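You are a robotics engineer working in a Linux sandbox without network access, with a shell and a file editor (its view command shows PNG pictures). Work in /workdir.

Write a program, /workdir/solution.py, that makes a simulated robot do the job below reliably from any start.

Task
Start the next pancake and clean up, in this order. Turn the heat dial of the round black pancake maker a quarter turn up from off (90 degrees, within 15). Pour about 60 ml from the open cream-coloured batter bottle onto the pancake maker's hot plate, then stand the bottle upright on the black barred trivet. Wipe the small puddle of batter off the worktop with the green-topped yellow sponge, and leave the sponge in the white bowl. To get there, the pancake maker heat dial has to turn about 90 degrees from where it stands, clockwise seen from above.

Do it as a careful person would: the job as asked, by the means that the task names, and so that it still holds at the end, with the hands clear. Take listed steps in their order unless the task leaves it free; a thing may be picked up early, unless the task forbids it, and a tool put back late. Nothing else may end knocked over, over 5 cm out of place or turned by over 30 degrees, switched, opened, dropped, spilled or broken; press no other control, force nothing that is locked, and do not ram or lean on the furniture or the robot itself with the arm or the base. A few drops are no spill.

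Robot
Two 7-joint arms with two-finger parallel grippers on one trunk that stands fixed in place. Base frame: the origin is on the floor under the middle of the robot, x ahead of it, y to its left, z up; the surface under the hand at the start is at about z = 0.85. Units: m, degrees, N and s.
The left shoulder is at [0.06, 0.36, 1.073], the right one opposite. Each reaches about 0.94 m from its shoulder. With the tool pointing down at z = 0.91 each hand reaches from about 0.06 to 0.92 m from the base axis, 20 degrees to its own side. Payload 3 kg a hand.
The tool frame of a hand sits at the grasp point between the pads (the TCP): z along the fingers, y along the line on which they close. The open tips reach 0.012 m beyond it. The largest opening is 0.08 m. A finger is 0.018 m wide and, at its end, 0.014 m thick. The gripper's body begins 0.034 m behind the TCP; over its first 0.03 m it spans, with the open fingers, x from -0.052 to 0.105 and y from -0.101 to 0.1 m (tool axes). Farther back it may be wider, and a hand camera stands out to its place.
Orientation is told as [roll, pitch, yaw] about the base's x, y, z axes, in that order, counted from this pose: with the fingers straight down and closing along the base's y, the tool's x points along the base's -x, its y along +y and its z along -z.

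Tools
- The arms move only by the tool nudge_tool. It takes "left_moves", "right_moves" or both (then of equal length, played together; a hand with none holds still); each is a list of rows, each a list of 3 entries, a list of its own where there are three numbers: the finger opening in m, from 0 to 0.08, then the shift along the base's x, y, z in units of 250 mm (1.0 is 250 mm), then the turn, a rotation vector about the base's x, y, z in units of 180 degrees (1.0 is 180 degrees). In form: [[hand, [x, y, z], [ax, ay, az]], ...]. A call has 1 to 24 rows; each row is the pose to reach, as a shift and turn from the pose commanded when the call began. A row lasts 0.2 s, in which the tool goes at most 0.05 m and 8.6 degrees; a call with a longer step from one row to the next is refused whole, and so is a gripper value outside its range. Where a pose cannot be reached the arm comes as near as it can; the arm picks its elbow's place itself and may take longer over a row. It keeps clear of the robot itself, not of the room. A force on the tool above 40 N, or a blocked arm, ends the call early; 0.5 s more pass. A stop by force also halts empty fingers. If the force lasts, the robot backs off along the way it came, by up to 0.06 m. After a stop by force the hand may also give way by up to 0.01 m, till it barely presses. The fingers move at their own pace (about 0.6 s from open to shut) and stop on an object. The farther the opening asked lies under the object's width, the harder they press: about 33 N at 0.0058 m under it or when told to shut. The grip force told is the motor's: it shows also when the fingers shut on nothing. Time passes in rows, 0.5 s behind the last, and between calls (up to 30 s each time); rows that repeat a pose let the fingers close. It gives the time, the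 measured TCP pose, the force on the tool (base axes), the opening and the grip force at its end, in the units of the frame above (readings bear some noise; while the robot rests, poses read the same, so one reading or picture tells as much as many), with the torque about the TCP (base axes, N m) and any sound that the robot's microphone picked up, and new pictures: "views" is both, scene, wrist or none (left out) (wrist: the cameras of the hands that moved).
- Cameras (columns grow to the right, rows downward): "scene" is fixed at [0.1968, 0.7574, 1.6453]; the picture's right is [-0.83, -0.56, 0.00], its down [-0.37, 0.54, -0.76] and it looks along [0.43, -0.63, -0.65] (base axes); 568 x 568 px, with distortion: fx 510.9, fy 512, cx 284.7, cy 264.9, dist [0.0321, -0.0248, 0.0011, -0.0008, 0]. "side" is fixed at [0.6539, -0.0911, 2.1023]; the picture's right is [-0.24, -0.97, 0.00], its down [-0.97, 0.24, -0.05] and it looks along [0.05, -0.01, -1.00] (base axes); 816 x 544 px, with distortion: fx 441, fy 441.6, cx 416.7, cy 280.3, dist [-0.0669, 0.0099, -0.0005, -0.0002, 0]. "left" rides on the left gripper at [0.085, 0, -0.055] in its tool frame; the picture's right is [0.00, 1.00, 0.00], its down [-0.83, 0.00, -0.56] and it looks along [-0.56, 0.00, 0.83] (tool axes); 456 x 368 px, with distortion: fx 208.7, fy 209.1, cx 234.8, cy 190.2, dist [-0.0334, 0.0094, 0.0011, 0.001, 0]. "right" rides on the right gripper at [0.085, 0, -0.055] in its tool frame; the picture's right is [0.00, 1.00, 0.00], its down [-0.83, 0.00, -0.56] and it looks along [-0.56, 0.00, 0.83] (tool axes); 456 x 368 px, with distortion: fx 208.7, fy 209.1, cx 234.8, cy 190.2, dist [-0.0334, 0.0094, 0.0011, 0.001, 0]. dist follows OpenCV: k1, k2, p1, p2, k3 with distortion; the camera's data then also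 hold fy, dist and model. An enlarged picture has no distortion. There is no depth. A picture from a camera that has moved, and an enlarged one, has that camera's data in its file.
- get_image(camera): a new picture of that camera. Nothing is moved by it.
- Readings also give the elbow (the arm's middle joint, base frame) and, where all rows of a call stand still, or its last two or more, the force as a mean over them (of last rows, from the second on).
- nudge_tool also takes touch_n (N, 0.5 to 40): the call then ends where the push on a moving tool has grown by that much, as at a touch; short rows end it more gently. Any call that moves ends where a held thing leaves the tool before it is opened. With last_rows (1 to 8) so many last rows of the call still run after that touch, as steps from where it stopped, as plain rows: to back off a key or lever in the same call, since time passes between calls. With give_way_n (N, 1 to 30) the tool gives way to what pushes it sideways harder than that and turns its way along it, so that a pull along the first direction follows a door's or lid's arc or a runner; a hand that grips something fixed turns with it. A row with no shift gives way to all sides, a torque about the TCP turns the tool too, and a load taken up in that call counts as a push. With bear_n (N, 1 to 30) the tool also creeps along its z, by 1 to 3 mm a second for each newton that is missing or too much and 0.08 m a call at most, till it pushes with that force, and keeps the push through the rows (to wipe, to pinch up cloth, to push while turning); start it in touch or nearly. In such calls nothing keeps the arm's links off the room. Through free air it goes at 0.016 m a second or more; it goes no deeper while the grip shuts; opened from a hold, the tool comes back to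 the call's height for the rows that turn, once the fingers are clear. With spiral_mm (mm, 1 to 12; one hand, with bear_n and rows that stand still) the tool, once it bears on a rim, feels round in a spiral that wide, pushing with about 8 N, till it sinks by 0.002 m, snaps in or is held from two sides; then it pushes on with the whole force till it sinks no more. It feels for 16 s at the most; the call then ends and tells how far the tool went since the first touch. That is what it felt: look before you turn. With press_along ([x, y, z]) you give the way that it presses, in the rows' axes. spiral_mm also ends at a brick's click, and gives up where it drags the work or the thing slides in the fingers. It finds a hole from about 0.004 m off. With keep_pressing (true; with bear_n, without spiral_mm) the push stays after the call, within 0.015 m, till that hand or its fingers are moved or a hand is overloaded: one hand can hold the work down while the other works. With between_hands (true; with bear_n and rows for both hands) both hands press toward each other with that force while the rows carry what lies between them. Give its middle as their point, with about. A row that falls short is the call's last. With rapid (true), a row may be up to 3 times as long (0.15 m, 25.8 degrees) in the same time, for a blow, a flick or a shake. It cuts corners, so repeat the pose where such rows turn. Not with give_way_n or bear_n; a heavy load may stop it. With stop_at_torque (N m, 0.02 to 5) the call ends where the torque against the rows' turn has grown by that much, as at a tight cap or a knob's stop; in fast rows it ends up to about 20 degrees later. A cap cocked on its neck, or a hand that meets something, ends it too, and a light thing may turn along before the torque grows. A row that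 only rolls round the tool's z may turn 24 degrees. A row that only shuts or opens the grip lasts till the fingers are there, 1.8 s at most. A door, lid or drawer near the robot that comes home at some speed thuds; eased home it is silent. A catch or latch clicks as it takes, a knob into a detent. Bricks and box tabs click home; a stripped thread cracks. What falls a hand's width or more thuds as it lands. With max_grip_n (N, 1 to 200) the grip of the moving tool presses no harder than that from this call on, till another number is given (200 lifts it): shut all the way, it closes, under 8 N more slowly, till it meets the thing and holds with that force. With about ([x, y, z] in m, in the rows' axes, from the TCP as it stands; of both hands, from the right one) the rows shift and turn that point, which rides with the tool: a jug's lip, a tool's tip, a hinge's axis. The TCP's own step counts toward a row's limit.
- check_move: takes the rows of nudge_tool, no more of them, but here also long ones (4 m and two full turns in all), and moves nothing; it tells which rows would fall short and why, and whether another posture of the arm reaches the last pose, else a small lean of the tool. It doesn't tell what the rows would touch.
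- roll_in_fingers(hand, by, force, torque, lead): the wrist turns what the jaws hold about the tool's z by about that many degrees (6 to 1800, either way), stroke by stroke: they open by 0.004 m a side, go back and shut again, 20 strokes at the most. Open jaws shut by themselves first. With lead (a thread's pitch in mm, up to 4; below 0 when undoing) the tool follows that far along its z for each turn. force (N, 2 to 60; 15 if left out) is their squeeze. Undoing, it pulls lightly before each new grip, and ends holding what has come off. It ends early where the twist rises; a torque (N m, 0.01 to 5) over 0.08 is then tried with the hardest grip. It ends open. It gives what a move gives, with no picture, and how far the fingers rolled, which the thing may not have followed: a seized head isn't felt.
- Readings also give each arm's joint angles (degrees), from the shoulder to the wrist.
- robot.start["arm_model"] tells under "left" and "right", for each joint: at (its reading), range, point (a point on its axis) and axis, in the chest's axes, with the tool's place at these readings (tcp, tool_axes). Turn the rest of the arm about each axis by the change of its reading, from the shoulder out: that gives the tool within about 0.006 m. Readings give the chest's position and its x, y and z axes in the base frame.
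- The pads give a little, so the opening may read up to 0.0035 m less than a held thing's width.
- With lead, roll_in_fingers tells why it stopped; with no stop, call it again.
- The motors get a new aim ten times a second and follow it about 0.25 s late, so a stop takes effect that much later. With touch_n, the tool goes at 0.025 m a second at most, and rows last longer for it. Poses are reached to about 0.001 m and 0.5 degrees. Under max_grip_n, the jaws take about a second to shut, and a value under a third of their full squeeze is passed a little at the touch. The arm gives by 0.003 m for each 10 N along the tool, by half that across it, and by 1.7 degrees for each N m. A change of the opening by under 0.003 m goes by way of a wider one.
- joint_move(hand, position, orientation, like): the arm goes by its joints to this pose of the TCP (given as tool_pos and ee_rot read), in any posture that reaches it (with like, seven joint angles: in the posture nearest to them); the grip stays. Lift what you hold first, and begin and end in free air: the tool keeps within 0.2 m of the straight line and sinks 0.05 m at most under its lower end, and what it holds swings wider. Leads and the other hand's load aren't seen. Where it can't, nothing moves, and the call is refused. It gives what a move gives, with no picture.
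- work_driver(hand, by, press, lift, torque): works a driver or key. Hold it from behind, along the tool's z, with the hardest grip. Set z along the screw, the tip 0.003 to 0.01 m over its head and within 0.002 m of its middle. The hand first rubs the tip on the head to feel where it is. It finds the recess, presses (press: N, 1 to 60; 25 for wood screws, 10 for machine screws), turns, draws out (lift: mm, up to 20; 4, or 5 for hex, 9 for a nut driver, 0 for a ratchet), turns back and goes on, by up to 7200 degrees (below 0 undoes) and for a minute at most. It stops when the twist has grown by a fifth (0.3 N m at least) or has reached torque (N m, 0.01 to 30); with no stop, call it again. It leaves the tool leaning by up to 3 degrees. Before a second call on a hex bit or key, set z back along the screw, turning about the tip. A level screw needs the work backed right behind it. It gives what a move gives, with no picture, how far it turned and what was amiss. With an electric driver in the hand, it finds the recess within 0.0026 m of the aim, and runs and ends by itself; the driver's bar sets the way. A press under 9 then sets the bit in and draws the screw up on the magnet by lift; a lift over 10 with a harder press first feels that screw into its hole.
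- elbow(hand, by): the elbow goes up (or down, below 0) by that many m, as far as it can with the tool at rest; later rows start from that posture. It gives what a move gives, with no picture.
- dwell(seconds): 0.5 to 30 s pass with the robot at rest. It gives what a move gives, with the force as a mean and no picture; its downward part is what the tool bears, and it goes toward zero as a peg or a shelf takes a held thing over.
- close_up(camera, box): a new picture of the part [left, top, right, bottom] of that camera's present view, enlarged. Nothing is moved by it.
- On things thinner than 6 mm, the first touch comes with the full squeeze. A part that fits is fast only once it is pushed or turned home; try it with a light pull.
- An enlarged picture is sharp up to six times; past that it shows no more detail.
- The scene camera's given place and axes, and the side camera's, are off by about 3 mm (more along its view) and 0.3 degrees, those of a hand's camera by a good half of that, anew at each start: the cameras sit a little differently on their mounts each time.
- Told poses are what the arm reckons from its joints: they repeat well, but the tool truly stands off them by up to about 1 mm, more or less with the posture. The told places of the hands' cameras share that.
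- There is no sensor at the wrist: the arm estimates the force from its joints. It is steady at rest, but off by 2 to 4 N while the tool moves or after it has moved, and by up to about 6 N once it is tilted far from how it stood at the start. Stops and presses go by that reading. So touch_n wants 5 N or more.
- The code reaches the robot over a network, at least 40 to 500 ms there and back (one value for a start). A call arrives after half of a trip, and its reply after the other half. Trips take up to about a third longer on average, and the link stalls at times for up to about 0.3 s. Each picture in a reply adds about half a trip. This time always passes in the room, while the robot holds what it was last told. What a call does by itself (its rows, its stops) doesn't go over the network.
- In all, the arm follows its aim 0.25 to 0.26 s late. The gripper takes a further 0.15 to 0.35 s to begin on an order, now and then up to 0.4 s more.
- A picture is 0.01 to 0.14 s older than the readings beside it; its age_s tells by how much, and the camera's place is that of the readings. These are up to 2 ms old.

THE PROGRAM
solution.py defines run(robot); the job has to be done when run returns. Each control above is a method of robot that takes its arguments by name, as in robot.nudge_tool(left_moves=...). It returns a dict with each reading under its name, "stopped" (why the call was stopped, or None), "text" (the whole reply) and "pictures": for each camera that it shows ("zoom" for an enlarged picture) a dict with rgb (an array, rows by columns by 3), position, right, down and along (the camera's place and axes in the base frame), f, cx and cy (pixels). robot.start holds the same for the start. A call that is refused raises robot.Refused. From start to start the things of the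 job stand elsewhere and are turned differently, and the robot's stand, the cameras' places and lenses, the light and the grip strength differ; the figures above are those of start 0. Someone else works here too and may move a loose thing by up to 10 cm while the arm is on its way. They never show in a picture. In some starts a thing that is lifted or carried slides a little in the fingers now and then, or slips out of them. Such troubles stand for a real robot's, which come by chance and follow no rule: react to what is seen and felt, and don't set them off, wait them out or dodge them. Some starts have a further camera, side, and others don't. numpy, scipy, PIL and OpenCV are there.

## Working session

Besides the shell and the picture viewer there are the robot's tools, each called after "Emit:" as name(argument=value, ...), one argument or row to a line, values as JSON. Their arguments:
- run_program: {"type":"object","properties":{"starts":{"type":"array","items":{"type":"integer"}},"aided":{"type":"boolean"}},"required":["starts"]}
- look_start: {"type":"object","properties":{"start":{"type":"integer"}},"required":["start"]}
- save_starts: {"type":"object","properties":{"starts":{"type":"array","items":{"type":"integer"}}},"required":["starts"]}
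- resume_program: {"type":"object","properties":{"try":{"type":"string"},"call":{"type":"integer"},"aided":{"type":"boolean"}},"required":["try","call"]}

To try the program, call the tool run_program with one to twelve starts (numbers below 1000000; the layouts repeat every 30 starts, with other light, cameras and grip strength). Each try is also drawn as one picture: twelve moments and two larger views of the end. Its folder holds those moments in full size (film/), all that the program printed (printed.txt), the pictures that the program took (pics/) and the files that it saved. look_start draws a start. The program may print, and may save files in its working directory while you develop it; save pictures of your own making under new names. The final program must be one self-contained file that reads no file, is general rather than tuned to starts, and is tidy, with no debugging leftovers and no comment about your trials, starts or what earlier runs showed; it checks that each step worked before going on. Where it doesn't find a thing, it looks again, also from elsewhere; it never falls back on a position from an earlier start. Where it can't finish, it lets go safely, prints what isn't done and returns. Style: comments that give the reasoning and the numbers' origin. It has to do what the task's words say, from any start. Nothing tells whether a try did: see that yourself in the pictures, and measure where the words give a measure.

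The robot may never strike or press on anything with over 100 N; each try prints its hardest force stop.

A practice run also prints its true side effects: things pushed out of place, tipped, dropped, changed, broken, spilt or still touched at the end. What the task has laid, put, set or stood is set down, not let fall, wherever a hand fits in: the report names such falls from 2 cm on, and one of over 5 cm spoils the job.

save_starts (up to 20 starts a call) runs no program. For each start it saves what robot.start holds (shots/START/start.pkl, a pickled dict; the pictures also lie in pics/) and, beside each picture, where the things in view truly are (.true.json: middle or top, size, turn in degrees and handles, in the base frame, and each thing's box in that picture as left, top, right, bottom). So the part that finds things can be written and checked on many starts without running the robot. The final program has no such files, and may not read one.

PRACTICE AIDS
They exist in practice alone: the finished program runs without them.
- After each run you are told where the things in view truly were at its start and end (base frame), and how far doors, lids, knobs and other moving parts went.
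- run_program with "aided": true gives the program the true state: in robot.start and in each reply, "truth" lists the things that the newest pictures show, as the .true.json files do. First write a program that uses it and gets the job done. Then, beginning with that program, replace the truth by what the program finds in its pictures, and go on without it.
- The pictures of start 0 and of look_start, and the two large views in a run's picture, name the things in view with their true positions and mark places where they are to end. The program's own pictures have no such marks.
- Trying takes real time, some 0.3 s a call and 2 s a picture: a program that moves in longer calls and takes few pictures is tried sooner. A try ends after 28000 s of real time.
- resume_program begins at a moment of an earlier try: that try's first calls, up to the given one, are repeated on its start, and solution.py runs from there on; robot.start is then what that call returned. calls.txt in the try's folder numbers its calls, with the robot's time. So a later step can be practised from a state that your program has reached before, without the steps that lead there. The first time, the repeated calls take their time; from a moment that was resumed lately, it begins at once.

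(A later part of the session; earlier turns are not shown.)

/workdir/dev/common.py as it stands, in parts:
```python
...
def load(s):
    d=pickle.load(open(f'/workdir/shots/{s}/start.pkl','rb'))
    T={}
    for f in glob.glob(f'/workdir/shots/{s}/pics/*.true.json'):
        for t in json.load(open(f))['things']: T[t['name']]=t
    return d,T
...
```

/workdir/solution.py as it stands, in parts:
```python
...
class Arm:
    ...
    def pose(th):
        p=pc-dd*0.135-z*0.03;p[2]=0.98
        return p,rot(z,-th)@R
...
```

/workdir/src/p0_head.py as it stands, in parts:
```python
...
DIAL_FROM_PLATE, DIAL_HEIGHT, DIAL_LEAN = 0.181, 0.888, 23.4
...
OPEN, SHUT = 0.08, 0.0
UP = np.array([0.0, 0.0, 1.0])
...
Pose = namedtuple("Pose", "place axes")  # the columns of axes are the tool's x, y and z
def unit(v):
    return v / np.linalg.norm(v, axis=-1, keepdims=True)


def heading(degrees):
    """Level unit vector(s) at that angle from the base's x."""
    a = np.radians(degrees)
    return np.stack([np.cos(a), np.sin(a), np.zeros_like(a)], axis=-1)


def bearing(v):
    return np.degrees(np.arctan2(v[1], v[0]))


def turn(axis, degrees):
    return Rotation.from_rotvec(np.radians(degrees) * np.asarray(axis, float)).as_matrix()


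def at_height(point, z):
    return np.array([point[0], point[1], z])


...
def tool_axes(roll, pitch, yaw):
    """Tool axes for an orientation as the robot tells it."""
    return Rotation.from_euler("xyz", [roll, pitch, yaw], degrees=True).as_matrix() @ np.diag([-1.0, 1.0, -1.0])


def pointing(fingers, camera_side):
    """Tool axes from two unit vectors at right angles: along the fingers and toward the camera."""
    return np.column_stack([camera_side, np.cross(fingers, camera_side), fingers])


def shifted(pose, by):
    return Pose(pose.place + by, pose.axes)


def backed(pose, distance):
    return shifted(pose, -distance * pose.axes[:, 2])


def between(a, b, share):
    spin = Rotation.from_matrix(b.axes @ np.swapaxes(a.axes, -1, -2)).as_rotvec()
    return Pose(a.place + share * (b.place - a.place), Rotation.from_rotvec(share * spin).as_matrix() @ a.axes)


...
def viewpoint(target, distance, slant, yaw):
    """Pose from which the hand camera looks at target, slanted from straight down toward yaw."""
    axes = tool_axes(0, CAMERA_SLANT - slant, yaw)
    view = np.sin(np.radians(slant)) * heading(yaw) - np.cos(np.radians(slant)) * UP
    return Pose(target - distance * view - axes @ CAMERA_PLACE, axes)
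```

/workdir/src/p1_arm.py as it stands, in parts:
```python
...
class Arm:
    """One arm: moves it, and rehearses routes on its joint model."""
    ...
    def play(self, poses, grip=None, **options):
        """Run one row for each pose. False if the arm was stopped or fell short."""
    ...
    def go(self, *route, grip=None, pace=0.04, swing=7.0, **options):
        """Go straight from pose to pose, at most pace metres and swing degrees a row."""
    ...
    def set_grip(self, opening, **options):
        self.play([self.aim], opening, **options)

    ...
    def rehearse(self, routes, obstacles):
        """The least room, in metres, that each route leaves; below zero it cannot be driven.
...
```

```bash
cd /workdir/dev; python - <<'E'
from common import *
d,T=load(16)
for k,v in T.items(): print(v)
E
cat > e10.py <<'E'
import pickle,itertools
def level_grip(foot,az): return Pose(foot+0.095*UP-0.022*heading(az),pointing(heading(az),UP))
def project(p,X):
    c=(np.array(X,float)-p['position'])@np.array([p['right'],p['down'],p['along']]).T
    x,y=c[...,0]/c[...,2],c[...,1]/c[...,2];k1,k2,p1,p2,k3=p.get('dist',np.zeros(5));r2=x*x+y*y
    k=1+r2*(k1+r2*(k2+r2*k3))
    return np.stack([p['f']*(x*k+2*p1*x*y+p2*(r2+2*x*x))+p['cx'],p.get('fy',p['f'])*(y*k+p1*(r2+2*y*y)+2*p2*x*y)+p['cy']],-1)
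def run(robot):
    L=Arm(robot,'left');A=Arm(robot,'right');T={}
    def tr(r,tag):
        t=r['truth'];t=t.get('things',t) if isinstance(t,dict) else t
        for x in t:
            o=T.get(x['name'])
            if o and 'centre' in x and (np.linalg.norm(np.subtract(o['centre'],x['centre']))>0.002 or abs(o.get('tilt',0)-x.get('tilt',0))>1): print('   moved',tag,x['name'],o['centre'],x['centre'],x.get('tilt'),'rel',((np.array(x['centre'])-A.pose.place)@A.pose.axes).round(4))
            T[x['name']]=x
    tr(robot.start,'start')
    def snap(cam,tag,box=None):
        r=robot.close_up(camera=cam,box=box) if box else robot.get_image(camera=cam);tr(r,tag);p=list(r['pictures'].values())[0]
        pickle.dump(dict(p,T=dict(T),jl=L.joints,jr=A.joints,ol=L.opening,orr=A.opening,tl=tuple(L.pose),tr=tuple(A.pose)),open(f'x_{tag}_{cam}.pkl','wb'));return p
    pickle.dump({k:v for k,v in robot.start.items() if k!='pictures'},open('x_start.pkl','wb'))
    real=robot.nudge_tool
    class W:
        start=robot.start
        def nudge_tool(s,**k):
            r=real(**k)
            ex=[l for l in r['text'].split('\n') if not l.startswith(('left_','right_','chest','t:')) and 'joints allow' not in l]
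            sd='left' if 'left_moves' in k else 'right'
            print(r['t'],sd,r[sd+'_tool_pos'],r[sd+'_opening'],r[sd+'_gripper_force'],r[sd+'_contact_force'],r['stopped'] or '',ex or '');return r
    L.robot=A.robot=W()
    c=lambda n:np.array(T[n]['centre'])
    A.go(viewpoint(np.array([.62,-.33,.85]),.52,18,0));L.go(viewpoint(np.array([.62,.28,.85]),.52,18,0))
    snap('left','s1');snap('right','s1');snap('scene','s1')
    pv=at_height(c('pancake maker')+[-.151,.046,0],DIAL_HEIGHT);pc=at_height(c('pancake maker')+.023*heading(-17),.916)
    look=viewpoint(pv,.17,23.4,-17)
    def dial(tag):
        L.go(look,grip=OPEN);p=snap('left',tag);u,v=project(p,pv).astype(int).tolist();snap('left',tag+'z',[u-74,v-60,u+74,v+60])
    dial('d0')
    ax=unit(np.array([.38,-.116,-.918]));g=Pose(pv-ax*.0195,pointing(ax,heading(253)))
    L.go(backed(g,.08),backed(g,.02),grip=.03);L.go(g,pace=.008);L.set_grip(0,max_grip_n=15)
    g=Pose(g.place,turn(ax,90)@g.axes);L.go(g);L.set_grip(.03,max_grip_n=200);L.go(backed(g,.08));dial('d1')
    L.go(shifted(L.aim,.15*UP),viewpoint(pc,.4,20,-60));snap('left','park')
    def obs(bottle=True,sponge=True):
        o=[(*pc[:2],.165,.916),(*pv[:2],.06,.905),(*c('trivet')[:2],.09,.868),(*c('cereal bowl')[:2],.075,.918),(*(c('pancake maker')+[.096,-.395,0])[:2],.128,.872)]
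        if sponge: o+=[(*c('sponge')[:2],.055,.882)]
        if bottle: b=c('batter bottle');o+=[(*b[:2],.042,b[2]+.076),(*b[:2],.022,b[2]+.106)]
        return o
    def pick(R,o,cap,cost):
        r=A.rehearse(R,o);i=int(np.argmax(np.minimum(r,cap)-cost));print('# pick',i,r[i].round(3));return i
    via=Pose(np.array([.5,-.15,1.2]),tool_axes(0,0,110));home=Pose(np.array([.5,-.3,1.22]),tool_axes(0,0,0))
    st=Pose(at_height(pc+[-.03,-.135,0],1.045),pointing(heading(0),UP));tl=Pose(st.place,turn([1,0,0],-95)@st.axes)
    az=np.arange(-80,21,10);R=[]
    for a in az:
        g=level_grip(at_height(c('batter bottle'),.85),a);R.append([via,shifted(backed(g,.1),.2*UP),backed(g,.1),g,shifted(g,.1*UP),st,tl,st])
    i=pick(R,obs(False),.02,abs(az+35)*1e-4);a=az[i]
    G=lambda:level_grip(at_height(c('batter bottle'),.85),a)
    A.go(*R[i][:2]);snap('right','b0');snap('scene','b0')
    A.go(shifted(backed(G(),.1),.2*UP),shifted(backed(G(),.1),.09*UP));snap('right','b1')
    A.go(shifted(backed(G(),.1),.09*UP),backed(G(),.1));snap('right','b2')
    A.go(backed(G(),.1),backed(G(),.05));snap('right','b3')
    A.go(backed(G(),.05),G(),pace=.008);snap('right','b4');A.set_grip(0);snap('right','b5')
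    A.go(shifted(A.aim,.1*UP),pace=.015);snap('right','b6')
    A.go(st,pace=.025);snap('right','b7')
    A.go(Pose(st.place,turn([1,0,0],-60)@st.axes),swing=5);snap('right','b8');A.go(st,swing=5);snap('right','b9');snap('scene','b9')
    az=np.arange(-110,-19,10);R=[]
    for a in az:
        g=level_grip(at_height(c('trivet'),.868),a);R.append([shifted(g,.08*UP),g,backed(g,.07),shifted(backed(g,.07),.22*UP),via,home])
    i=pick(R,obs(False),.03,abs(az+70)*1e-4);a=az[i]
    G=lambda:level_grip(at_height(c('trivet'),.868),a)
    A.go(R[i][0],pace=.025,swing=5);snap('right','t0');snap('scene','t0');snap('left','t0')
    A.go(shifted(G(),.08*UP),shifted(G(),.02*UP),pace=.015);snap('right','t1')
    A.go(shifted(G(),-.008*UP),pace=.0015,touch_n=6);A.set_grip(OPEN)
    A.go(backed(A.aim,.07),pace=.01);snap('right','t2');A.go(shifted(A.aim,.22*UP));snap('right','t3');A.go(via,home)
    pud=at_height(c('pancake maker')+[-.13,-.40,0],.85)
    pl=viewpoint(pud,.40,15,0);A.go(pl);p=snap('right','w0')
    def yaw(p):
        s=c('sponge');g=np.arange(-.08,.08,.001);X,Y=np.meshgrid(g,g);im=cv2.remap(p['rgb'],project(p,np.dstack([X+s[0],Y+s[1],X*0+.882])).astype(np.float32),None,1).astype(float)
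        m=(im[...,1]>1.25*im[...,0]);w,v=np.linalg.eigh(np.cov(X[m],Y[m]));return (bearing(v[:,1])+90)%180-90
    sy=yaw(p);C=list(itertools.product([0,180],[0,-15,15,-30,30]))
    SG=lambda k:Pose(at_height(c('sponge'),.874),tool_axes(0,k[1],sy+k[0]))
    R=[[Pose(at_height(SG(k).place,1.17),SG(k).axes),SG(k)] for k in C]
    i=pick(R,obs(sponge=False),.03,np.array([abs(k[0]+sy)*2e-5+abs(k[1])*3e-4 for k in C]));k=C[i];print('# sponge',sy,k)
    A.go(R[i][0],shifted(SG(k),.12*UP));p=snap('right','w1');sy+=(yaw(p)-sy+90)%180-90
    A.go(shifted(SG(k),.12*UP),shifted(SG(k),.04*UP));snap('right','w2');A.go(SG(k),pace=.012);A.set_grip(0,max_grip_n=12);snap('right','w3')
    A.go(shifted(A.aim,.1*UP));snap('right','w4')
    C=[0,30,-30,60,-60,90,120,150,180];R=[]
    for y in C:
        g=Pose(pud+.024*UP,tool_axes(0,k[1],y));R.append([shifted(g,.1*UP),shifted(g,[0,.07,0]),shifted(g,[0,-.07,0])])
    i=pick(R,obs(sponge=False),.03,np.abs(np.array(C)-sy-k[0])*1e-4);y=C[i];g=Pose(pud+.024*UP,tool_axes(0,k[1],y))
    chk=viewpoint(pud-.03*heading(y),.2,20,y)
    for n in range(2):
        sg=1-2*n
        A.go(shifted(g,[0,.065*sg,.06]),shifted(g,[0,.065*sg,.004]));A.play([A.aim]*4,bear_n=7);A.aim=A.pose
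        A.go(shifted(A.aim,[0,-.11*sg,0]),pace=.01,bear_n=7);A.aim=A.pose
        A.go(shifted(A.aim,.08*UP),chk);snap('right',f'w{5+n}')
    bw=c('cereal bowl');a0=bearing(bw-[.06,-.36,0])
    C=list(itertools.product([0,10,20,30,40],[-50,-25,0,25,50],[0,180]))
    BG=lambda k:Pose(at_height(c('cereal bowl'),.905+k[0]*.0006),turn(heading(a0+k[1]-90),k[0])@tool_axes(0,0,a0+k[1]+k[2]))
    up=Pose(at_height(pud,1.17),tool_axes(0,0,y));mid=lambda k:Pose(at_height(.4*pud+.6*bw,1.15),between(Pose(pud,tool_axes(0,0,70)),BG(k),.7).axes)
    R=[[up,mid(k),shifted(BG(k),.12*UP),BG(k)] for k in C];o=obs(sponge=False);del o[3]
    i=pick(R,o,.04,np.array([k[0]*3e-4+abs(k[1])*1e-5+k[2]*1e-5 for k in C]));k=C[i];print('# bowl',k)
    A.go(*R[i][:3]);snap('right','o0');snap('scene','o0');A.go(shifted(BG(k),.12*UP),shifted(BG(k),.03*UP))
    A.go(shifted(BG(k),-.02*UP),pace=.002,touch_n=5);snap('right','o1');A.set_grip(.072,max_grip_n=200);snap('right','o2')
    A.go(shifted(A.aim,.12*UP),pace=.02);snap('right','o3');A.go(mid(k),up);snap('right','o4');snap('scene','o4')
    print('\n'*2500)
E
cat ../src/p0_head.py ../src/p1_arm.py e10.py > ../solution.py
```

```text
{'name': 'pancake maker heat dial', 'centre': [0.506, 0.391, 0.894], 'handles': [[0.504, 0.392, 0.898]], 'moves': 'turns', 'axis': [0.38, -0.12, -0.92], 'pivot': [0.508, 0.391, 0.888], 'now': 0.0, 'shut_open': [0.0, 180.0], 'box': [362, 43, 388, 68]}
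{'name': 'batter bottle', 'centre': [0.396, -0.039, 0.956], 'size': [0.084, 0.084, 0.212], 'yaw': 99.0, 'tilt': 0, 'foot_top_z': [0.85, 1.062], 'box': [68, -3, 92, 0]}
{'name': 'pancake maker', 'centre': [0.659, 0.345, 0.883], 'size': [0.367, 0.321, 0.066], 'yaw': 163.0, 'tilt': 0, 'foot_top_z': [0.85, 0.916], 'box': [231, 27, 409, 227]}
{'name': 'trivet', 'centre': [0.436, -0.371, 0.859], 'size': [0.18, 0.18, 0.018], 'yaw': 7.0, 'tilt': 0, 'foot_top_z': [0.85, 0.868]}
{'name': 'sponge', 'centre': [0.649, -0.28, 0.866], 'corners': [[0.642, -0.334, 0.879], [0.695, -0.307, 0.853], [0.656, -0.227, 0.853], [0.602, -0.253, 0.867]], 'top_z': 0.882, 'box': [-2, 114, 37, 165]}
{'name': 'cereal bowl', 'centre': [0.807, -0.32, 0.884], 'size': [0.15, 0.148, 0.068], 'yaw': 105.0, 'tilt': 0, 'foot_top_z': [0.85, 0.918], 'box': [-2, 185, 51, 241]}
{'name': 'pancake', 'centre': [0.756, -0.05, 0.86], 'corners': [[0.774, -0.107, 0.86], [0.81, -0.029, 0.86], [0.733, 0.007, 0.859], [0.696, -0.071, 0.859]], 'top_z': 0.864, 'box': [104, 158, 159, 205]}
{'name': 'dinner plate', 'centre': [0.755, -0.05, 0.861], 'size': [0.255, 0.251, 0.022], 'yaw': 180.0, 'tilt': 0, 'foot_top_z': [0.85, 0.872], 'box': [69, 130, 187, 228]}
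```

Emit:
run_program(
  starts=[1,3,6,7,8,9,10,11,12,13,19,26],
  aided=true,
)

```text
start 1: the program ran to its end; ended at 155 s after 91 calls; force stops 0; side effects: batter tipped; spilled 133 ml or g; something was spilt; picture: runs/013_start1/film.png
truly, at the start (base frame, m): pancake maker heat dial middle [0.506, 0.391, 0.894], turned to 0.0 degrees (shut 0.0, open 180.0); batter bottle middle [0.403, -0.02, 0.956], turned -77.0 degrees; pancake maker middle [0.659, 0.345, 0.883], turned 163.0 degrees; trivet middle [0.434, -0.347, 0.859], turned 176.0 degrees; sponge middle [0.784, -0.237, 0.866]; cereal bowl middle [0.766, -0.441, 0.884], turned 74.0 degrees
truly, at the end (base frame, m): pancake maker heat dial middle [0.506, 0.391, 0.894], turned to 90.3 degrees (shut 0.0, open 180.0); batter bottle middle [0.11, -0.401, 0.042], turned -39.0 degrees; pancake maker middle [0.659, 0.345, 0.883], turned 163.0 degrees; trivet middle [0.434, -0.347, 0.859], turned 176.0 degrees; sponge middle [0.766, -0.438, 0.891]; cereal bowl middle [0.765, -0.439, 0.884], turned 74.0 degrees; pancake middle [0.756, -0.05, 0.86]; dinner plate middle [0.755, -0.05, 0.861], turned 180.0 degrees
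truly, parts that move: pancake maker heat dial turns from 0 (shut) to 180 (open) degrees: 0 at the start, 0 to 90.3 on the way, 90.3 at the end; second tool unit drawer slides from 0 (shut) to 475 (open) mm: 0 at the start, 0 to 0 on the way, 0 at the end

start 3: the program ran to its end; ended at 138 s after 91 calls; force stops 0; side effects: none; picture: runs/013_start3/film.png
truly, at the start (base frame, m): pancake maker heat dial middle [0.556, 0.391, 0.894], turned to 0.0 degrees (shut 0.0, open 180.0); batter bottle middle [0.448, 0.054, 0.956], turned 75.0 degrees; pancake maker middle [0.709, 0.345, 0.883], turned 163.0 degrees; trivet middle [0.504, -0.346, 0.859], turned -128.0 degrees; sponge middle [0.64, -0.15, 0.866]; cereal bowl middle [0.905, -0.316, 0.884], turned 140.0 degrees; pancake middle [0.806, -0.05, 0.86]; dinner plate middle [0.805, -0.05, 0.861], turned 180.0 degrees
truly, at the end (base frame, m): pancake maker heat dial middle [0.556, 0.391, 0.894], turned to 90.2 degrees (shut 0.0, open 180.0); batter bottle middle [0.263, -0.221, 0.106], turned 134.0 degrees; pancake maker middle [0.709, 0.345, 0.883], turned 163.0 degrees; trivet middle [0.504, -0.346, 0.859], turned -128.0 degrees; sponge middle [0.911, -0.315, 0.891]; cereal bowl middle [0.905, -0.316, 0.884], turned 140.0 degrees; pancake middle [0.806, -0.05, 0.86]; dinner plate middle [0.805, -0.05, 0.861], turned 180.0 degrees
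truly, parts that move: pancake maker heat dial turns from 0 (shut) to 180 (open) degrees: 0 at the start, 0 to 90.3 on the way, 90.2 at the end; second tool unit drawer slides from 0 (shut) to 475 (open) mm: 0 at the start, 0 to 0 on the way, 0 at the end

start 6: the program ran to its end; ended at 143 s after 92 calls; force stops 0; side effects: none; picture: runs/013_start6/film.png
truly, at the start (base frame, m): pancake maker heat dial middle [0.606, 0.292, 0.894], turned to 0.0 degrees (shut 0.0, open 180.0); batter bottle middle [0.484, -0.143, 0.956], turned -179.0 degrees; pancake maker middle [0.759, 0.245, 0.883], turned 163.0 degrees; trivet middle [0.539, -0.502, 0.859], turned -180.0 degrees; sponge middle [0.568, -0.301, 0.866]; cereal bowl middle [0.772, -0.465, 0.884], turned 101.0 degrees
truly, at the end (base frame, m): pancake maker heat dial middle [0.606, 0.292, 0.894], turned to 90.3 degrees (shut 0.0, open 180.0); batter bottle middle [0.539, -0.502, 0.974], turned 150.0 degrees; pancake maker middle [0.759, 0.245, 0.883], turned 163.0 degrees; trivet middle [0.539, -0.502, 0.859], turned -180.0 degrees; sponge middle [0.772, -0.465, 0.89]; cereal bowl middle [0.772, -0.465, 0.884], turned 101.0 degrees; pancake middle [0.856, -0.15, 0.86]; dinner plate middle [0.855, -0.15, 0.861], turned 180.0 degrees
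truly, parts that move: pancake maker heat dial turns from 0 (shut) to 180 (open) degrees: 0 at the start, 0 to 90.3 on the way, 90.3 at the end

start 7: the program ran to its end; ended at 150 s after 91 calls; force stops 0; side effects: batter tipped; spilled 88 ml or g; something was spilt; picture: runs/013_start7/film.png
truly, at the start (base frame, m): pancake maker heat dial middle [0.556, 0.342, 0.894], turned to 0.0 degrees (shut 0.0, open 180.0); batter bottle middle [0.441, 0.002, 0.956], turned -36.0 degrees; pancake maker middle [0.709, 0.295, 0.883], turned 163.0 degrees; trivet middle [0.513, -0.412, 0.859], turned -131.0 degrees; sponge middle [0.497, -0.219, 0.866]; cereal bowl middle [0.896, -0.342, 0.884], turned 100.0 degrees; pancake middle [0.806, -0.1, 0.86]; dinner plate middle [0.805, -0.1, 0.861], turned 180.0 degrees
truly, at the end (base frame, m): pancake maker heat dial middle [0.556, 0.342, 0.894], turned to 90.0 degrees (shut 0.0, open 180.0); batter bottle middle [0.077, -0.291, 0.042], turned 121.0 degrees; pancake maker middle [0.709, 0.295, 0.883], turned 163.0 degrees; trivet middle [0.513, -0.412, 0.859], turned -131.0 degrees; sponge middle [0.902, -0.341, 0.891]; cereal bowl middle [0.896, -0.342, 0.884], turned 100.0 degrees; pancake middle [0.806, -0.1, 0.86]; dinner plate middle [0.805, -0.1, 0.861], turned 180.0 degrees
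truly, parts that move: pancake maker heat dial turns from 0 (shut) to 180 (open) degrees: 0 at the start, 0 to 90 on the way, 90 at the end

start 8: the program ran to its end; ended at 126 s after 90 calls; force stops 0; side effects: batter tipped; spilled 90 ml or g; something was spilt; picture: runs/013_start8/film.png
truly, at the start (base frame, m): pancake maker heat dial middle [0.606, 0.291, 0.894], turned to 0.0 degrees (shut 0.0, open 180.0); batter bottle middle [0.482, -0.083, 0.956], turned -86.0 degrees; pancake maker middle [0.759, 0.245, 0.883], turned 163.0 degrees; trivet middle [0.56, -0.35, 0.859], turned 180.0 degrees; sponge middle [0.69, -0.25, 0.866]; cereal bowl middle [0.83, -0.503, 0.884], turned 167.0 degrees
truly, at the end (base frame, m): pancake maker heat dial middle [0.606, 0.291, 0.894], turned to 90.1 degrees (shut 0.0, open 180.0); batter bottle middle [0.239, -0.395, 0.042], turned -49.0 degrees; pancake maker middle [0.759, 0.245, 0.883], turned 163.0 degrees; trivet middle [0.56, -0.35, 0.859], turned 180.0 degrees; sponge middle [0.83, -0.502, 0.891]; cereal bowl middle [0.83, -0.503, 0.884], turned 167.0 degrees; pancake middle [0.856, -0.15, 0.86]; dinner plate middle [0.855, -0.15, 0.861], turned 180.0 degrees
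truly, parts that move: pancake maker heat dial turns from 0 (shut) to 180 (open) degrees: 0 at the start, 0 to 90.1 on the way, 90.1 at the end

start 9: the program ran to its end; ended at 135 s after 93 calls; force stops 0; side effects: none; picture: runs/013_start9/film.png
truly, at the start (base frame, m): pancake maker heat dial middle [0.556, 0.341, 0.894], turned to 0.0 degrees (shut 0.0, open 180.0); batter bottle middle [0.472, 0.009, 0.956], turned 134.0 degrees; pancake maker middle [0.709, 0.295, 0.883], turned 163.0 degrees; trivet middle [0.507, -0.45, 0.859], turned 105.0 degrees; sponge middle [0.504, -0.238, 0.866]; cereal bowl middle [0.908, -0.429, 0.884], turned 82.0 degrees; pancake middle [0.806, -0.1, 0.86]; dinner plate middle [0.805, -0.1, 0.861], turned 180.0 degrees
truly, at the end (base frame, m): pancake maker heat dial middle [0.556, 0.341, 0.894], turned to 90.4 degrees (shut 0.0, open 180.0); batter bottle middle [0.508, -0.45, 0.974], turned 105.0 degrees; pancake maker middle [0.709, 0.295, 0.883], turned 163.0 degrees; trivet middle [0.507, -0.45, 0.859], turned 105.0 degrees; sponge middle [0.915, -0.429, 0.891]; cereal bowl middle [0.908, -0.429, 0.884], turned 82.0 degrees; pancake middle [0.806, -0.1, 0.86]; dinner plate middle [0.805, -0.1, 0.861], turned 180.0 degrees
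truly, parts that move: pancake maker heat dial turns from 0 (shut) to 180 (open) degrees: 0 at the start, 0 to 90.4 on the way, 90.4 at the end

start 10: the program ran to its end; ended at 134 s after 92 calls; force stops 0; side effects: batter tipped; spilled 94 ml or g; something was spilt; picture: runs/013_start10/film.png
truly, at the start (base frame, m): pancake maker heat dial middle [0.506, 0.392, 0.894], turned to 0.0 degrees (shut 0.0, open 180.0); batter bottle middle [0.392, -0.016, 0.956], turned -119.0 degrees; pancake maker middle [0.659, 0.345, 0.883], turned 163.0 degrees; trivet middle [0.453, -0.403, 0.859], turned 110.0 degrees; sponge middle [0.59, -0.15, 0.866]; cereal bowl middle [0.826, -0.338, 0.884], turned 11.0 degrees; pancake middle [0.756, -0.05, 0.86]; dinner plate middle [0.755, -0.05, 0.861], turned -180.0 degrees
truly, at the end (base frame, m): pancake maker heat dial middle [0.505, 0.392, 0.894], turned to 90.3 degrees (shut 0.0, open 180.0); batter bottle middle [0.192, -0.224, 0.042], turned -41.0 degrees; pancake maker middle [0.659, 0.345, 0.883], turned 163.0 degrees; trivet middle [0.453, -0.403, 0.859], turned 110.0 degrees; sponge middle [0.826, -0.336, 0.89]; cereal bowl middle [0.826, -0.337, 0.884], turned 11.0 degrees; pancake middle [0.756, -0.05, 0.86]; dinner plate middle [0.755, -0.05, 0.861], turned -180.0 degrees
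truly, parts that move: pancake maker heat dial turns from 0 (shut) to 180 (open) degrees: 0 at the start, 0 to 90.3 on the way, 90.3 at the end

start 11: the program ran to its end; ended at 134 s after 92 calls; force stops 0; side effects: none; picture: runs/013_start11/film.png
truly, at the start (base frame, m): pancake maker heat dial middle [0.606, 0.342, 0.894], turned to 0.0 degrees (shut 0.0, open 180.0); batter bottle middle [0.522, -0.029, 0.956], turned 9.0 degrees; pancake maker middle [0.759, 0.295, 0.883], turned 163.0 degrees; trivet middle [0.585, -0.484, 0.859], turned -94.0 degrees; sponge middle [0.603, -0.259, 0.866]; cereal bowl middle [0.93, -0.419, 0.884], turned -151.0 degrees
truly, at the end (base frame, m): pancake maker heat dial middle [0.605, 0.342, 0.894], turned to 90.0 degrees (shut 0.0, open 180.0); batter bottle middle [0.586, -0.486, 0.974], turned -15.0 degrees; pancake maker middle [0.759, 0.295, 0.883], turned 163.0 degrees; trivet middle [0.585, -0.484, 0.859], turned -94.0 degrees; sponge middle [0.941, -0.419, 0.893]; cereal bowl middle [0.93, -0.419, 0.884], turned -151.0 degrees; pancake middle [0.856, -0.1, 0.86]; dinner plate middle [0.855, -0.1, 0.861], turned 180.0 degrees
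truly, parts that move: pancake maker heat dial turns from 0 (shut) to 180 (open) degrees: 0 at the start, 0 to 90.1 on the way, 90 at the end

start 12: the program ran to its end; ended at 131 s after 90 calls; force stops 0; side effects: none; picture: runs/013_start12/film.png
truly, at the start (base frame, m): pancake maker heat dial middle [0.506, 0.342, 0.894], turned to 0.0 degrees (shut 0.0, open 180.0); batter bottle middle [0.413, -0.08, 0.956], turned -180.0 degrees; pancake maker middle [0.659, 0.295, 0.883], turned 163.0 degrees; trivet middle [0.447, -0.365, 0.859], turned 82.0 degrees; sponge middle [0.642, -0.369, 0.866]; cereal bowl middle [0.894, -0.413, 0.884], turned 78.0 degrees
truly, at the end (base frame, m): pancake maker heat dial middle [0.506, 0.342, 0.894], turned to 90.1 degrees (shut 0.0, open 180.0); batter bottle middle [0.446, -0.363, 0.974], turned 141.0 degrees; pancake maker middle [0.659, 0.295, 0.883], turned 163.0 degrees; trivet middle [0.447, -0.365, 0.859], turned 82.0 degrees; sponge middle [0.904, -0.413, 0.893]; cereal bowl middle [0.894, -0.413, 0.884], turned 78.0 degrees; pancake middle [0.756, -0.1, 0.86]; dinner plate middle [0.755, -0.1, 0.861], turned 180.0 degrees
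truly, parts that move: pancake maker heat dial turns from 0 (shut) to 180 (open) degrees: 0 at the start, 0 to 90.1 on the way, 90.1 at the end

start 13: the program ran to its end; ended at 129 s after 91 calls; force stops 0; side effects: none; picture: runs/013_start13/film.png
truly, at the start (base frame, m): pancake maker heat dial middle [0.456, 0.441, 0.894], turned to 0.0 degrees (shut 0.0, open 180.0); batter bottle middle [0.353, -0.119, 0.956], turned 39.0 degrees; pancake maker middle [0.609, 0.395, 0.883], turned 163.0 degrees; trivet middle [0.418, -0.335, 0.859], turned -32.0 degrees; sponge middle [0.54, -0.1, 0.866]; cereal bowl middle [0.765, -0.251, 0.884], turned -34.0 degrees; pancake middle [0.706, 0.0, 0.86]; dinner plate middle [0.705, 0.0, 0.861], turned 180.0 degrees
truly, at the end (base frame, m): pancake maker heat dial middle [0.456, 0.441, 0.894], turned to 89.9 degrees (shut 0.0, open 180.0); batter bottle middle [0.419, -0.337, 0.974], turned 13.0 degrees; pancake maker middle [0.609, 0.395, 0.883], turned 163.0 degrees; trivet middle [0.418, -0.335, 0.859], turned -32.0 degrees; sponge middle [0.765, -0.249, 0.891]; cereal bowl middle [0.765, -0.25, 0.884], turned -34.0 degrees; pancake middle [0.706, 0.0, 0.86]; dinner plate middle [0.705, 0.0, 0.861], turned 180.0 degrees
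truly, parts that move: pancake maker heat dial turns from 0 (shut) to 180 (open) degrees: 0 at the start, 0 to 90.1 on the way, 89.9 at the end

start 19: the program ran to its end; ended at 149 s after 91 calls; force stops 0; side effects: none; picture: runs/013_start19/film.png
truly, at the start (base frame, m): pancake maker heat dial middle [0.556, 0.342, 0.894], turned to 0.0 degrees (shut 0.0, open 180.0); batter bottle middle [0.443, -0.135, 0.956], turned -119.0 degrees; pancake maker middle [0.709, 0.295, 0.883], turned 163.0 degrees; trivet middle [0.51, -0.3, 0.859], turned -180.0 degrees; sponge middle [0.64, -0.2, 0.866]; cereal bowl middle [0.732, -0.379, 0.884], turned -133.0 degrees
truly, at the end (base frame, m): pancake maker heat dial middle [0.556, 0.342, 0.894], turned to 90.0 degrees (shut 0.0, open 180.0); batter bottle middle [0.51, -0.3, 0.974], turned -149.0 degrees; pancake maker middle [0.709, 0.295, 0.883], turned 163.0 degrees; trivet middle [0.51, -0.3, 0.859], turned 180.0 degrees; sponge middle [0.736, -0.375, 0.891]; cereal bowl middle [0.732, -0.376, 0.884], turned -133.0 degrees; pancake middle [0.806, -0.1, 0.86]; dinner plate middle [0.805, -0.1, 0.861], turned -180.0 degrees
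truly, parts that move: pancake maker heat dial turns from 0 (shut) to 180 (open) degrees: 0 at the start, 0 to 90 on the way, 90 at the end

start 26: the program ran to its end; ended at 139 s after 91 calls; force stops 1, the hardest at 50 N; side effects: none; picture: runs/013_start26/film.png
truly, at the start (base frame, m): pancake maker heat dial middle [0.556, 0.292, 0.894], turned to 0.0 degrees (shut 0.0, open 180.0); batter bottle middle [0.461, -0.073, 0.956], turned -116.0 degrees; pancake maker middle [0.709, 0.245, 0.883], turned 163.0 degrees; trivet middle [0.53, -0.402, 0.859], turned -89.0 degrees; sponge middle [0.452, -0.259, 0.866]; cereal bowl middle [0.716, -0.523, 0.884], turned 97.0 degrees
truly, at the end (base frame, m): pancake maker heat dial middle [0.556, 0.292, 0.894], turned to 90.1 degrees (shut 0.0, open 180.0); batter bottle middle [0.479, -0.1, 0.956], turned 179.0 degrees; pancake maker middle [0.709, 0.245, 0.883], turned 163.0 degrees; trivet middle [0.525, -0.399, 0.859], turned -95.0 degrees; sponge middle [0.705, -0.52, 0.893]; cereal bowl middle [0.716, -0.523, 0.884], turned 97.0 degrees; pancake middle [0.806, -0.15, 0.86]; dinner plate middle [0.805, -0.15, 0.861], turned 180.0 degrees
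truly, parts that move: pancake maker heat dial turns from 0 (shut) to 180 (open) degrees: 0 at the start, 0 to 90.2 on the way, 90.1 at the end
```

```bash
cd /workdir/runs; for s in 1 3 7 8 10 26; do echo "=== $s"; grep -v '^$' 013_start$s/printed.txt | sed -n '12,34p' | cut -c1-260; done
```

```text
=== 1
# pick 4 0.024
36.8 right [0.3915, -0.0311, 1.1692] 0.08 0.1 [0.5, 1.7, 0.0]  
38.8 right [0.3192, 0.0485, 1.1476] 0.08 0.1 [-1.3, 1.7, 1.2]  ['right hand out of reach, approached as far as the arm can: row 6 (row 6: the arm would meet the other arm; short by 0.014 m and 5.0 degrees)']
40.9 right [0.3194, 0.0481, 1.1477] 0.08 0.1 [-1.3, 1.5, 1.3]  ['right hand out of reach, approached as far as the arm can: row 1 (row 1: the arm would meet the other arm; short by 0.014 m and 5.0 degrees)']
42.3 right [0.3194, 0.0481, 1.1477] 0.08 0.1 [-1.4, 1.4, 1.3]  ['right hand out of reach, approached as far as the arm can: row 1 (row 1: the arm would meet the other arm; short by 0.038 m and 2.0 degrees)']
43.9 right [0.3194, 0.0481, 1.1477] 0.08 0.0 [-1.3, 1.4, 1.3]  ['right hand out of reach, approached as far as the arm can: row 1 (row 1: the arm would meet the other arm; short by 0.034 m and 1.0 degrees)']
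45.4 right [0.3192, 0.0482, 1.1466] 0.08 0.0 [-1.2, 1.3, 1.1]  ['right hand out of reach, approached as far as the arm can: row 1 (row 1: the arm would meet the other arm; short by 0.007 m and 0.0 degrees)']
48.0 right [0.3192, 0.0482, 1.1467] 0.0 31.1 [-1.3, 1.5, 1.2]  
50.7 right [0.3189, 0.0479, 1.2467] 0.0 31.2 [-1.7, 2.9, 1.5]  
55.4 right [0.6508, 0.2031, 1.0443] 0.0 31.5 [-1.3, 2.2, 1.6]  ['the right forearm leant on something, up to 9 N']
   moved b7 batter bottle [0.403, -0.02, 0.956] [0.405, -0.024, 0.956] 0 rel [-0.0889  0.2265 -0.2461]
59.1 right [0.651, 0.2039, 1.0453] 0.0 30.7 [-0.6, 3.3, 0.9]  
62.9 right [0.6505, 0.2035, 1.0452] 0.0 31.3 [-1.5, 3.2, 0.3]  
# pick 4 0.036
69.6 right [0.4261, -0.3262, 1.0432] 0.0 30.6 [-1.6, 2.9, 2.2]  ['heard: thud, thud']
   moved t0 batter bottle [0.405, -0.024, 0.956] [0.065, -0.389, 0.042] 90 rel [-1.0001  0.3625 -0.0718]
   moved t0 batter bottle [0.065, -0.389, 0.042] [0.069, -0.392, 0.042] 90 rel [-1.0001  0.3598 -0.0676]
   moved t0 batter bottle [0.069, -0.392, 0.042] [0.067, -0.391, 0.042] 90 rel [-1.0001  0.3613 -0.0692]
72.9 right [0.4258, -0.3263, 0.9828] 0.0 30.5 [-0.9, 1.2, 2.5]  
   moved t1 batter bottle [0.067, -0.391, 0.042] [0.07, -0.392, 0.042] 90 rel [-0.9393  0.3592 -0.0678]
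78.0 right [0.4264, -0.326, 0.955] 0.0 30.7 [0.8, 1.7, 2.4]  
79.8 right [0.4264, -0.3261, 0.955] 0.0797 0.0 [1.0, 1.9, 2.4]  
82.0 right [0.402, -0.2601, 0.9551] 0.0797 0.1 [-0.2, 2.3, 1.8]  
=== 3
# pick 4 0.024
33.0 right [0.4171, 0.0115, 1.1691] 0.0801 0.1 [-0.5, 1.2, 2.5]  
34.9 right [0.3649, 0.113, 1.1489] 0.0801 0.1 [-0.7, 0.4, 4.8]  ['right hand out of reach, approached as far as the arm can: row 6 (row 6: the arm would meet the other arm; short by 0.023 m and 7.0 degrees)']
36.5 right [0.365, 0.1129, 1.1488] 0.0801 0.1 [-1.3, 0.0, 5.2]  ['right hand out of reach, approached as far as the arm can: row 1 (row 1: the arm would meet the other arm; short by 0.022 m and 7.0 degrees)']
37.8 right [0.3652, 0.1125, 1.1479] 0.0801 0.2 [-1.4, 0.9, 4.8]  ['right hand out of reach, approached as far as the arm can: row 1 (row 1: the arm would meet the other arm; short by 0.037 m and 2.0 degrees)']
39.0 right [0.3652, 0.1125, 1.148] 0.0801 0.1 [-1.7, 0.7, 5.0]  ['right hand out of reach, approached as far as the arm can: row 1 (row 1: the arm would meet the other arm; short by 0.034 m and 1.0 degrees)']
40.6 right [0.3662, 0.112, 1.1344] 0.0801 0.1 [-2.1, 2.3, 4.7]  ['right hand out of reach, approached as far as the arm can: row 3 (row 3: the arm would meet the other arm; short by 0.01 m and 0.0 degrees)']
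42.7 right [0.3662, 0.112, 1.1345] 0.0 34.0 [-2.4, 1.9, 4.8]  
45.1 right [0.3663, 0.112, 1.2269] 0.0 34.2 [-0.9, 2.0, 3.6]  ['right hand out of reach, approached as far as the arm can: row 7 (row 7: the arm would meet the other arm; short by 0.007 m and 0.0 degrees)']
49.4 right [0.7006, 0.203, 1.0453] 0.0 34.4 [-2.9, 1.8, 4.3]  ['the right forearm leant on something, up to 10 N']
   moved b7 batter bottle [0.448, 0.054, 0.956] [0.53, 0.002, 0.956] 0 rel [-0.0902  0.2007 -0.1705]
52.9 right [0.701, 0.2034, 1.0452] 0.0 34.2 [-1.1, 1.5, 2.8]  
56.3 right [0.7014, 0.2033, 1.0453] 0.0 34.3 [-1.8, 1.4, 2.6]  
# pick 4 0.036
62.5 right [0.4967, -0.3247, 1.0435] 0.0 33.8 [-1.3, 1.2, 3.0]  ['heard: thud']
   moved t0 batter bottle [0.531, 0.001, 0.956] [0.263, -0.221, 0.106] 0 rel [-0.9362  0.1837 -0.1846]
65.2 right [0.497, -0.325, 0.9833] 0.0 34.2 [-1.1, 0.8, 5.2]  
70.1 right [0.4967, -0.3254, 0.9551] 0.0 34.4 [-1.9, 2.9, 5.3]  
71.6 right [0.4967, -0.3254, 0.955] 0.0801 0.0 [-1.7, 2.8, 5.4]  
73.8 right [0.4722, -0.2592, 0.9556] 0.0801 0.1 [-0.5, 1.5, 3.8]  
76.0 right [0.473, -0.2602, 1.1757] 0.0801 0.1 [-0.8, 0.9, 4.4]  
81.9 right [0.5006, -0.2535, 1.2143] 0.0801 0.0 [-0.5, 1.8, 0.6]  
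83.7 right [0.4998, -0.3003, 1.2205] 0.0801 0.1 [0.2, 2.2, 0.9]  
=== 7
# pick 4 0.024
35.2 right [0.4127, -0.0185, 1.1695] 0.0799 0.1 [2.6, -0.6, -0.4]  
37.3 right [0.3519, 0.0728, 1.1466] 0.0799 0.1 [2.6, -0.2, 0.3]  ['right hand out of reach, approached as far as the arm can: row 6 (row 6: the arm would meet the other arm; short by 0.009 m and 3.0 degrees)']
39.4 right [0.3524, 0.0726, 1.1469] 0.0799 0.1 [4.0, 1.3, 0.5]  ['right hand out of reach, approached as far as the arm can: row 1 (row 1: the arm would meet the other arm; short by 0.009 m and 3.0 degrees)']
41.0 right [0.3524, 0.0726, 1.1469] 0.0799 0.1 [3.6, 1.3, 0.5]  ['right hand out of reach, approached as far as the arm can: row 1 (row 1: the arm would meet the other arm; short by 0.037 m and 1.0 degrees)']
42.6 right [0.3524, 0.0726, 1.1469] 0.0799 0.0 [3.5, 1.3, 0.5]  ['right hand out of reach, approached as far as the arm can: row 1 (row 1: the arm would meet the other arm; short by 0.034 m and 0.0 degrees)']
44.2 right [0.3524, 0.0726, 1.1469] 0.0799 0.0 [3.4, 1.4, 0.3]  ['right hand out of reach, approached as far as the arm can: row 1 (row 1: the arm would meet the other arm; short by 0.008 m and 0.0 degrees)']
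46.6 right [0.3524, 0.0726, 1.1469] 0.0 17.7 [3.4, 1.8, -0.2]  
49.4 right [0.3527, 0.0727, 1.2468] 0.0 17.9 [2.2, -2.7, -1.0]  
54.1 right [0.7, 0.1541, 1.0443] 0.0 18.5 [-1.2, 0.5, -0.7]  ['the right forearm leant on something, up to 7 N']
   moved b7 batter bottle [0.441, 0.002, 0.956] [0.51, -0.05, 0.956] 0 rel [-0.0891  0.2037 -0.1901]
57.9 right [0.7012, 0.1533, 1.0447] 0.0 18.3 [-1.1, 0.7, -0.8]  
61.9 right [0.7007, 0.1539, 1.0453] 0.0 18.0 [0.1, 2.1, -2.1]  
# pick 5 0.032
68.7 right [0.5014, -0.3923, 1.0427] 0.0 18.4 [2.8, 0.5, -1.5]  ['the right forearm leant on something, up to 5 N', 'heard: thud, thud']
   moved t0 batter bottle [0.51, -0.05, 0.956] [0.077, -0.291, 0.042] 90 rel [-1.0007  0.3158 -0.301 ]
72.2 right [0.5015, -0.3923, 0.9831] 0.0 18.1 [1.4, -0.4, -1.3]  
77.4 right [0.5019, -0.3927, 0.9552] 0.0 17.6 [2.7, -0.4, 0.4]  
79.1 right [0.502, -0.3927, 0.9552] 0.0796 0.0 [1.4, -0.4, 0.8]  
81.5 right [0.4667, -0.3318, 0.9554] 0.0796 0.1 [2.7, -1.5, -0.6]  
84.2 right [0.4667, -0.3318, 1.1752] 0.0796 0.1 [3.0, -0.2, -0.7]  
90.4 right [0.5002, -0.2523, 1.2136] 0.0796 0.0 [-0.2, -1.1, 0.3]  
92.3 right [0.4997, -0.2997, 1.2203] 0.0796 0.1 [1.4, -1.2, 0.2]  
=== 8
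# pick 4 0.024
30.0 right [0.4364, -0.0662, 1.1686] 0.08 0.1 [3.9, -0.4, 0.2]  
31.8 right [0.3884, -0.0046, 1.1449] 0.08 0.2 [5.4, -3.2, -0.2]  
33.5 right [0.3879, -0.0042, 1.0353] 0.08 0.1 [4.3, -1.4, -0.2]  
35.2 right [0.3882, -0.0044, 0.9455] 0.08 0.0 [3.0, -0.7, -0.6]  
36.6 right [0.4267, -0.0359, 0.9451] 0.08 0.0 [3.6, -0.1, -0.4]  
39.0 right [0.465, -0.0687, 0.9449] 0.08 0.2 [2.2, 0.3, -1.5]  
40.7 right [0.4651, -0.0684, 0.9451] 0.0 0.1 [4.2, -2.2, -1.2] stopped in row 1 (right hand): the held thing left the tool; the commanded pose is now the measured one ['stopped in row 1 (right hand): the held thing left the tool; the commanded pose is now the 
   moved b5 batter bottle [0.483, -0.084, 0.956] [0.507, -0.102, 0.956] 0 rel [ 0.0109 -0.0008  0.0537]
42.9 right [0.4651, -0.068, 1.0452] 0.0 20.3 [3.8, -1.2, -4.0]  
46.5 right [0.7515, 0.1031, 1.0451] 0.0 20.1 [2.9, 0.0, -0.5]  
   moved b7 batter bottle [0.507, -0.102, 0.956] [0.525, -0.107, 0.956] 0 rel [-0.0896  0.2115 -0.225 ]
49.9 right [0.7508, 0.1031, 1.0452] 0.0 20.3 [4.8, -0.4, -1.8]  
53.3 right [0.7514, 0.1029, 1.0455] 0.0 20.2 [3.6, 1.0, -1.4]  
# pick 4 0.036
58.5 right [0.5528, -0.3296, 1.0434] 0.0 21.2 [4.7, -1.9, -1.2]  
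   moved t0 batter bottle [0.525, -0.108, 0.956] [0.276, -0.357, 0.077] 91 rel [-0.9664  0.2696 -0.0685]
   moved t0 batter bottle [0.276, -0.357, 0.077] [0.239, -0.393, 0.043] 90 rel [-1.0004  0.3166 -0.0472]
   moved t0 batter bottle [0.239, -0.393, 0.043] [0.241, -0.397, 0.042] 90 rel [-1.0014  0.3161 -0.0428]
60.6 right [0.5525, -0.3292, 0.9834] 0.0 20.6 [4.4, -2.2, -0.5]  
   moved t1 batter bottle [0.241, -0.397, 0.042] [0.239, -0.395, 0.042] 90 rel [-0.9414  0.3172 -0.0448]
65.2 right [0.5528, -0.3293, 0.9545] 0.0 20.3 [4.6, -2.7, 0.0]  
66.6 right [0.553, -0.3293, 0.9546] 0.08 0.1 [4.0, -2.8, -0.3]  
=== 10
# pick 4 0.024
30.8 right [0.3851, -0.0292, 1.1693] 0.08 0.1 [3.1, -0.1, -4.1]  
32.6 right [0.3115, 0.0495, 1.1491] 0.08 0.2 [2.7, -1.4, -8.1]  ['right hand out of reach, approached as far as the arm can: row 6 (row 6: the arm would meet the other arm; short by 0.019 m and 6.0 degrees)']
34.0 right [0.3116, 0.0494, 1.1489] 0.08 0.1 [3.3, -1.2, -7.3]  ['right hand out of reach, approached as far as the arm can: row 1 (row 1: the arm would meet the other arm; short by 0.019 m and 6.0 degrees)']
35.1 right [0.3116, 0.0494, 1.1489] 0.08 0.0 [3.7, -0.8, -7.2]  ['right hand out of reach, approached as far as the arm can: row 1 (row 1: the arm would meet the other arm; short by 0.038 m and 2.0 degrees)']
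36.3 right [0.3116, 0.0494, 1.1489] 0.08 0.1 [3.5, -0.8, -7.1]  ['right hand out of reach, approached as far as the arm can: row 1 (row 1: the arm would meet the other arm; short by 0.034 m and 1.0 degrees)']
37.4 right [0.3116, 0.0494, 1.1489] 0.08 0.1 [3.2, -1.0, -7.5]  ['right hand out of reach, approached as far as the arm can: row 1 (row 1: the arm would meet the other arm; short by 0.008 m and 0.0 degrees)']
39.5 right [0.3116, 0.0493, 1.1489] 0.0 25.2 [2.9, -0.9, -7.0]  
41.8 right [0.3116, 0.0488, 1.2484] 0.0 25.3 [3.2, 0.1, -7.6]  
46.4 right [0.6492, 0.201, 1.0462] 0.0 25.4 [2.5, 1.8, -5.7] stopped in row 17 (right hand): the arm was blocked (forearm on something outside); the commanded pose is now the measured one ['the right forearm leant on something, up to 11 N', 'stops so far: 1', 
49.7 right [0.6507, 0.2031, 1.0453] 0.0 25.3 [3.4, 1.2, -6.1]  ['stops so far: 1']
53.0 right [0.6509, 0.2034, 1.0445] 0.0 25.1 [4.6, 0.6, -5.0]  ['stops so far: 1']
# pick 4 0.036
59.2 right [0.4534, -0.3583, 1.0428] 0.0 25.3 [1.7, 1.3, -8.7]  ['heard: thud, thud', 'stops so far: 1']
60.1 right [0.4453, -0.3818, 1.0428] 0.0 24.8 [1.5, 1.2, -7.9]  ['stops so far: 1']
   moved t0 batter bottle [0.392, -0.018, 0.956] [0.192, -0.224, 0.042] 90 rel [-1.0008  0.1828 -0.2359]
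62.5 right [0.4453, -0.3821, 0.9829] 0.0 24.8 [1.1, 2.1, -7.5]  ['stops so far: 1']
67.2 right [0.445, -0.3817, 0.9547] 0.0 25.0 [0.7, 1.3, -6.2]  ['stops so far: 1']
68.6 right [0.4449, -0.3819, 0.9552] 0.08 0.1 [1.5, 0.1, -8.6]  ['stops so far: 1']
70.7 right [0.4214, -0.316, 0.955] 0.08 0.0 [2.5, -0.4, -6.9]  ['stops so far: 1']
72.8 right [0.4213, -0.3162, 1.1752] 0.08 0.1 [1.5, 0.2, -9.6]  ['stops so far: 1']
78.5 right [0.5, -0.2525, 1.2132] 0.08 0.1 [-0.6, -0.6, -1.0]  ['stops so far: 1']
80.2 right [0.5002, -0.2995, 1.22] 0.08 0.0 [0.3, 1.7, -2.1]  ['stops so far: 1']
=== 26
# pick 4 0.024
30.1 right [0.4241, -0.0616, 1.1691] 0.0799 0.0 [-2.9, -0.9, -0.1]  
32.1 right [0.3674, 0.0058, 1.1451] 0.0799 0.0 [-4.1, -2.5, 1.6]  
34.0 right [0.3672, 0.0058, 1.0352] 0.0799 0.1 [-3.3, -2.6, 3.0]  
35.6 right [0.3673, 0.006, 0.945] 0.0799 0.0 [-4.0, -2.4, 2.3]  
37.0 right [0.405, -0.0266, 0.9453] 0.0799 0.1 [-3.8, -2.6, 1.6]  
39.5 right [0.4441, -0.0589, 0.9451] 0.0799 0.1 [-5.1, -0.6, 0.5]  
   moved b4 batter bottle [0.461, -0.073, 0.956] [0.463, -0.074, 0.956] 0 rel [ 0.0109 -0.0005  0.0242]
41.5 right [0.4436, -0.0593, 0.945] 0.0 22.6 [-2.8, -1.5, 0.9] stopped in row 1 (right hand): the held thing left the tool; the commanded pose is now the measured one ['stopped in row 1 (right hand): the held thing left the tool; the commanded pose is now the 
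   moved b5 batter bottle [0.463, -0.074, 0.956] [0.485, -0.094, 0.956] 0 rel [ 0.011  -0.0002  0.054 ]
43.7 right [0.4439, -0.0594, 1.0442] 0.0 22.7 [-2.8, -1.6, 1.2]  
47.2 right [0.7004, 0.103, 1.0448] 0.0 22.4 [-4.3, -2.2, 3.0]  
   moved b7 batter bottle [0.485, -0.094, 0.956] [0.505, -0.096, 0.957] 1 rel [-0.0884  0.1986 -0.1956]
50.4 right [0.7006, 0.1034, 1.0446] 0.0 22.9 [-3.5, -2.4, 2.3]  
53.9 right [0.7006, 0.1034, 1.0452] 0.0 22.8 [-3.1, -2.4, 3.0]  
   moved b9 batter bottle [0.505, -0.095, 0.956] [0.506, -0.097, 0.956] 0 rel [-0.0882  0.201  -0.1945]
# pick 1 0.036
59.3 right [0.5334, -0.3803, 1.0431] 0.0 22.0 [-0.2, -1.5, -2.5]  ['the right forearm leant on something, up to 6 N']
   moved t0 batter bottle [0.506, -0.097, 0.956] [0.439, -0.225, 0.956] 0 rel [-0.0871  0.1197 -0.1368]
   moved t0 sponge [0.452, -0.259, 0.866] [0.464, -0.294, 0.866] None rel [-0.1771  0.0832 -0.0731]
61.2 right [0.5346, -0.378, 1.0368] 0.0 22.4 [-0.7, -2.4, -1.9] stopped in row 4 (right hand): the arm was blocked (forearm on something outside); the commanded pose is now the measured one ['the right forearm leant on something, up to 25 N', 'stops so far: 1'
62.5 right [0.5352, -0.3779, 1.036] 0.0 22.8 [-0.4, -3.2, -1.8] stopped in row 3 (right hand): the force on the tool changed by as much as was asked; the commanded pose now lies on the row's line, as far along as the tool got ['the right forearm leant on somet
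64.2 right [0.5351, -0.378, 1.036] 0.0796 0.1 [-0.5, -2.6, -1.7]  ['the right forearm leant on something, up to 5 N', 'stops so far: 1']
```

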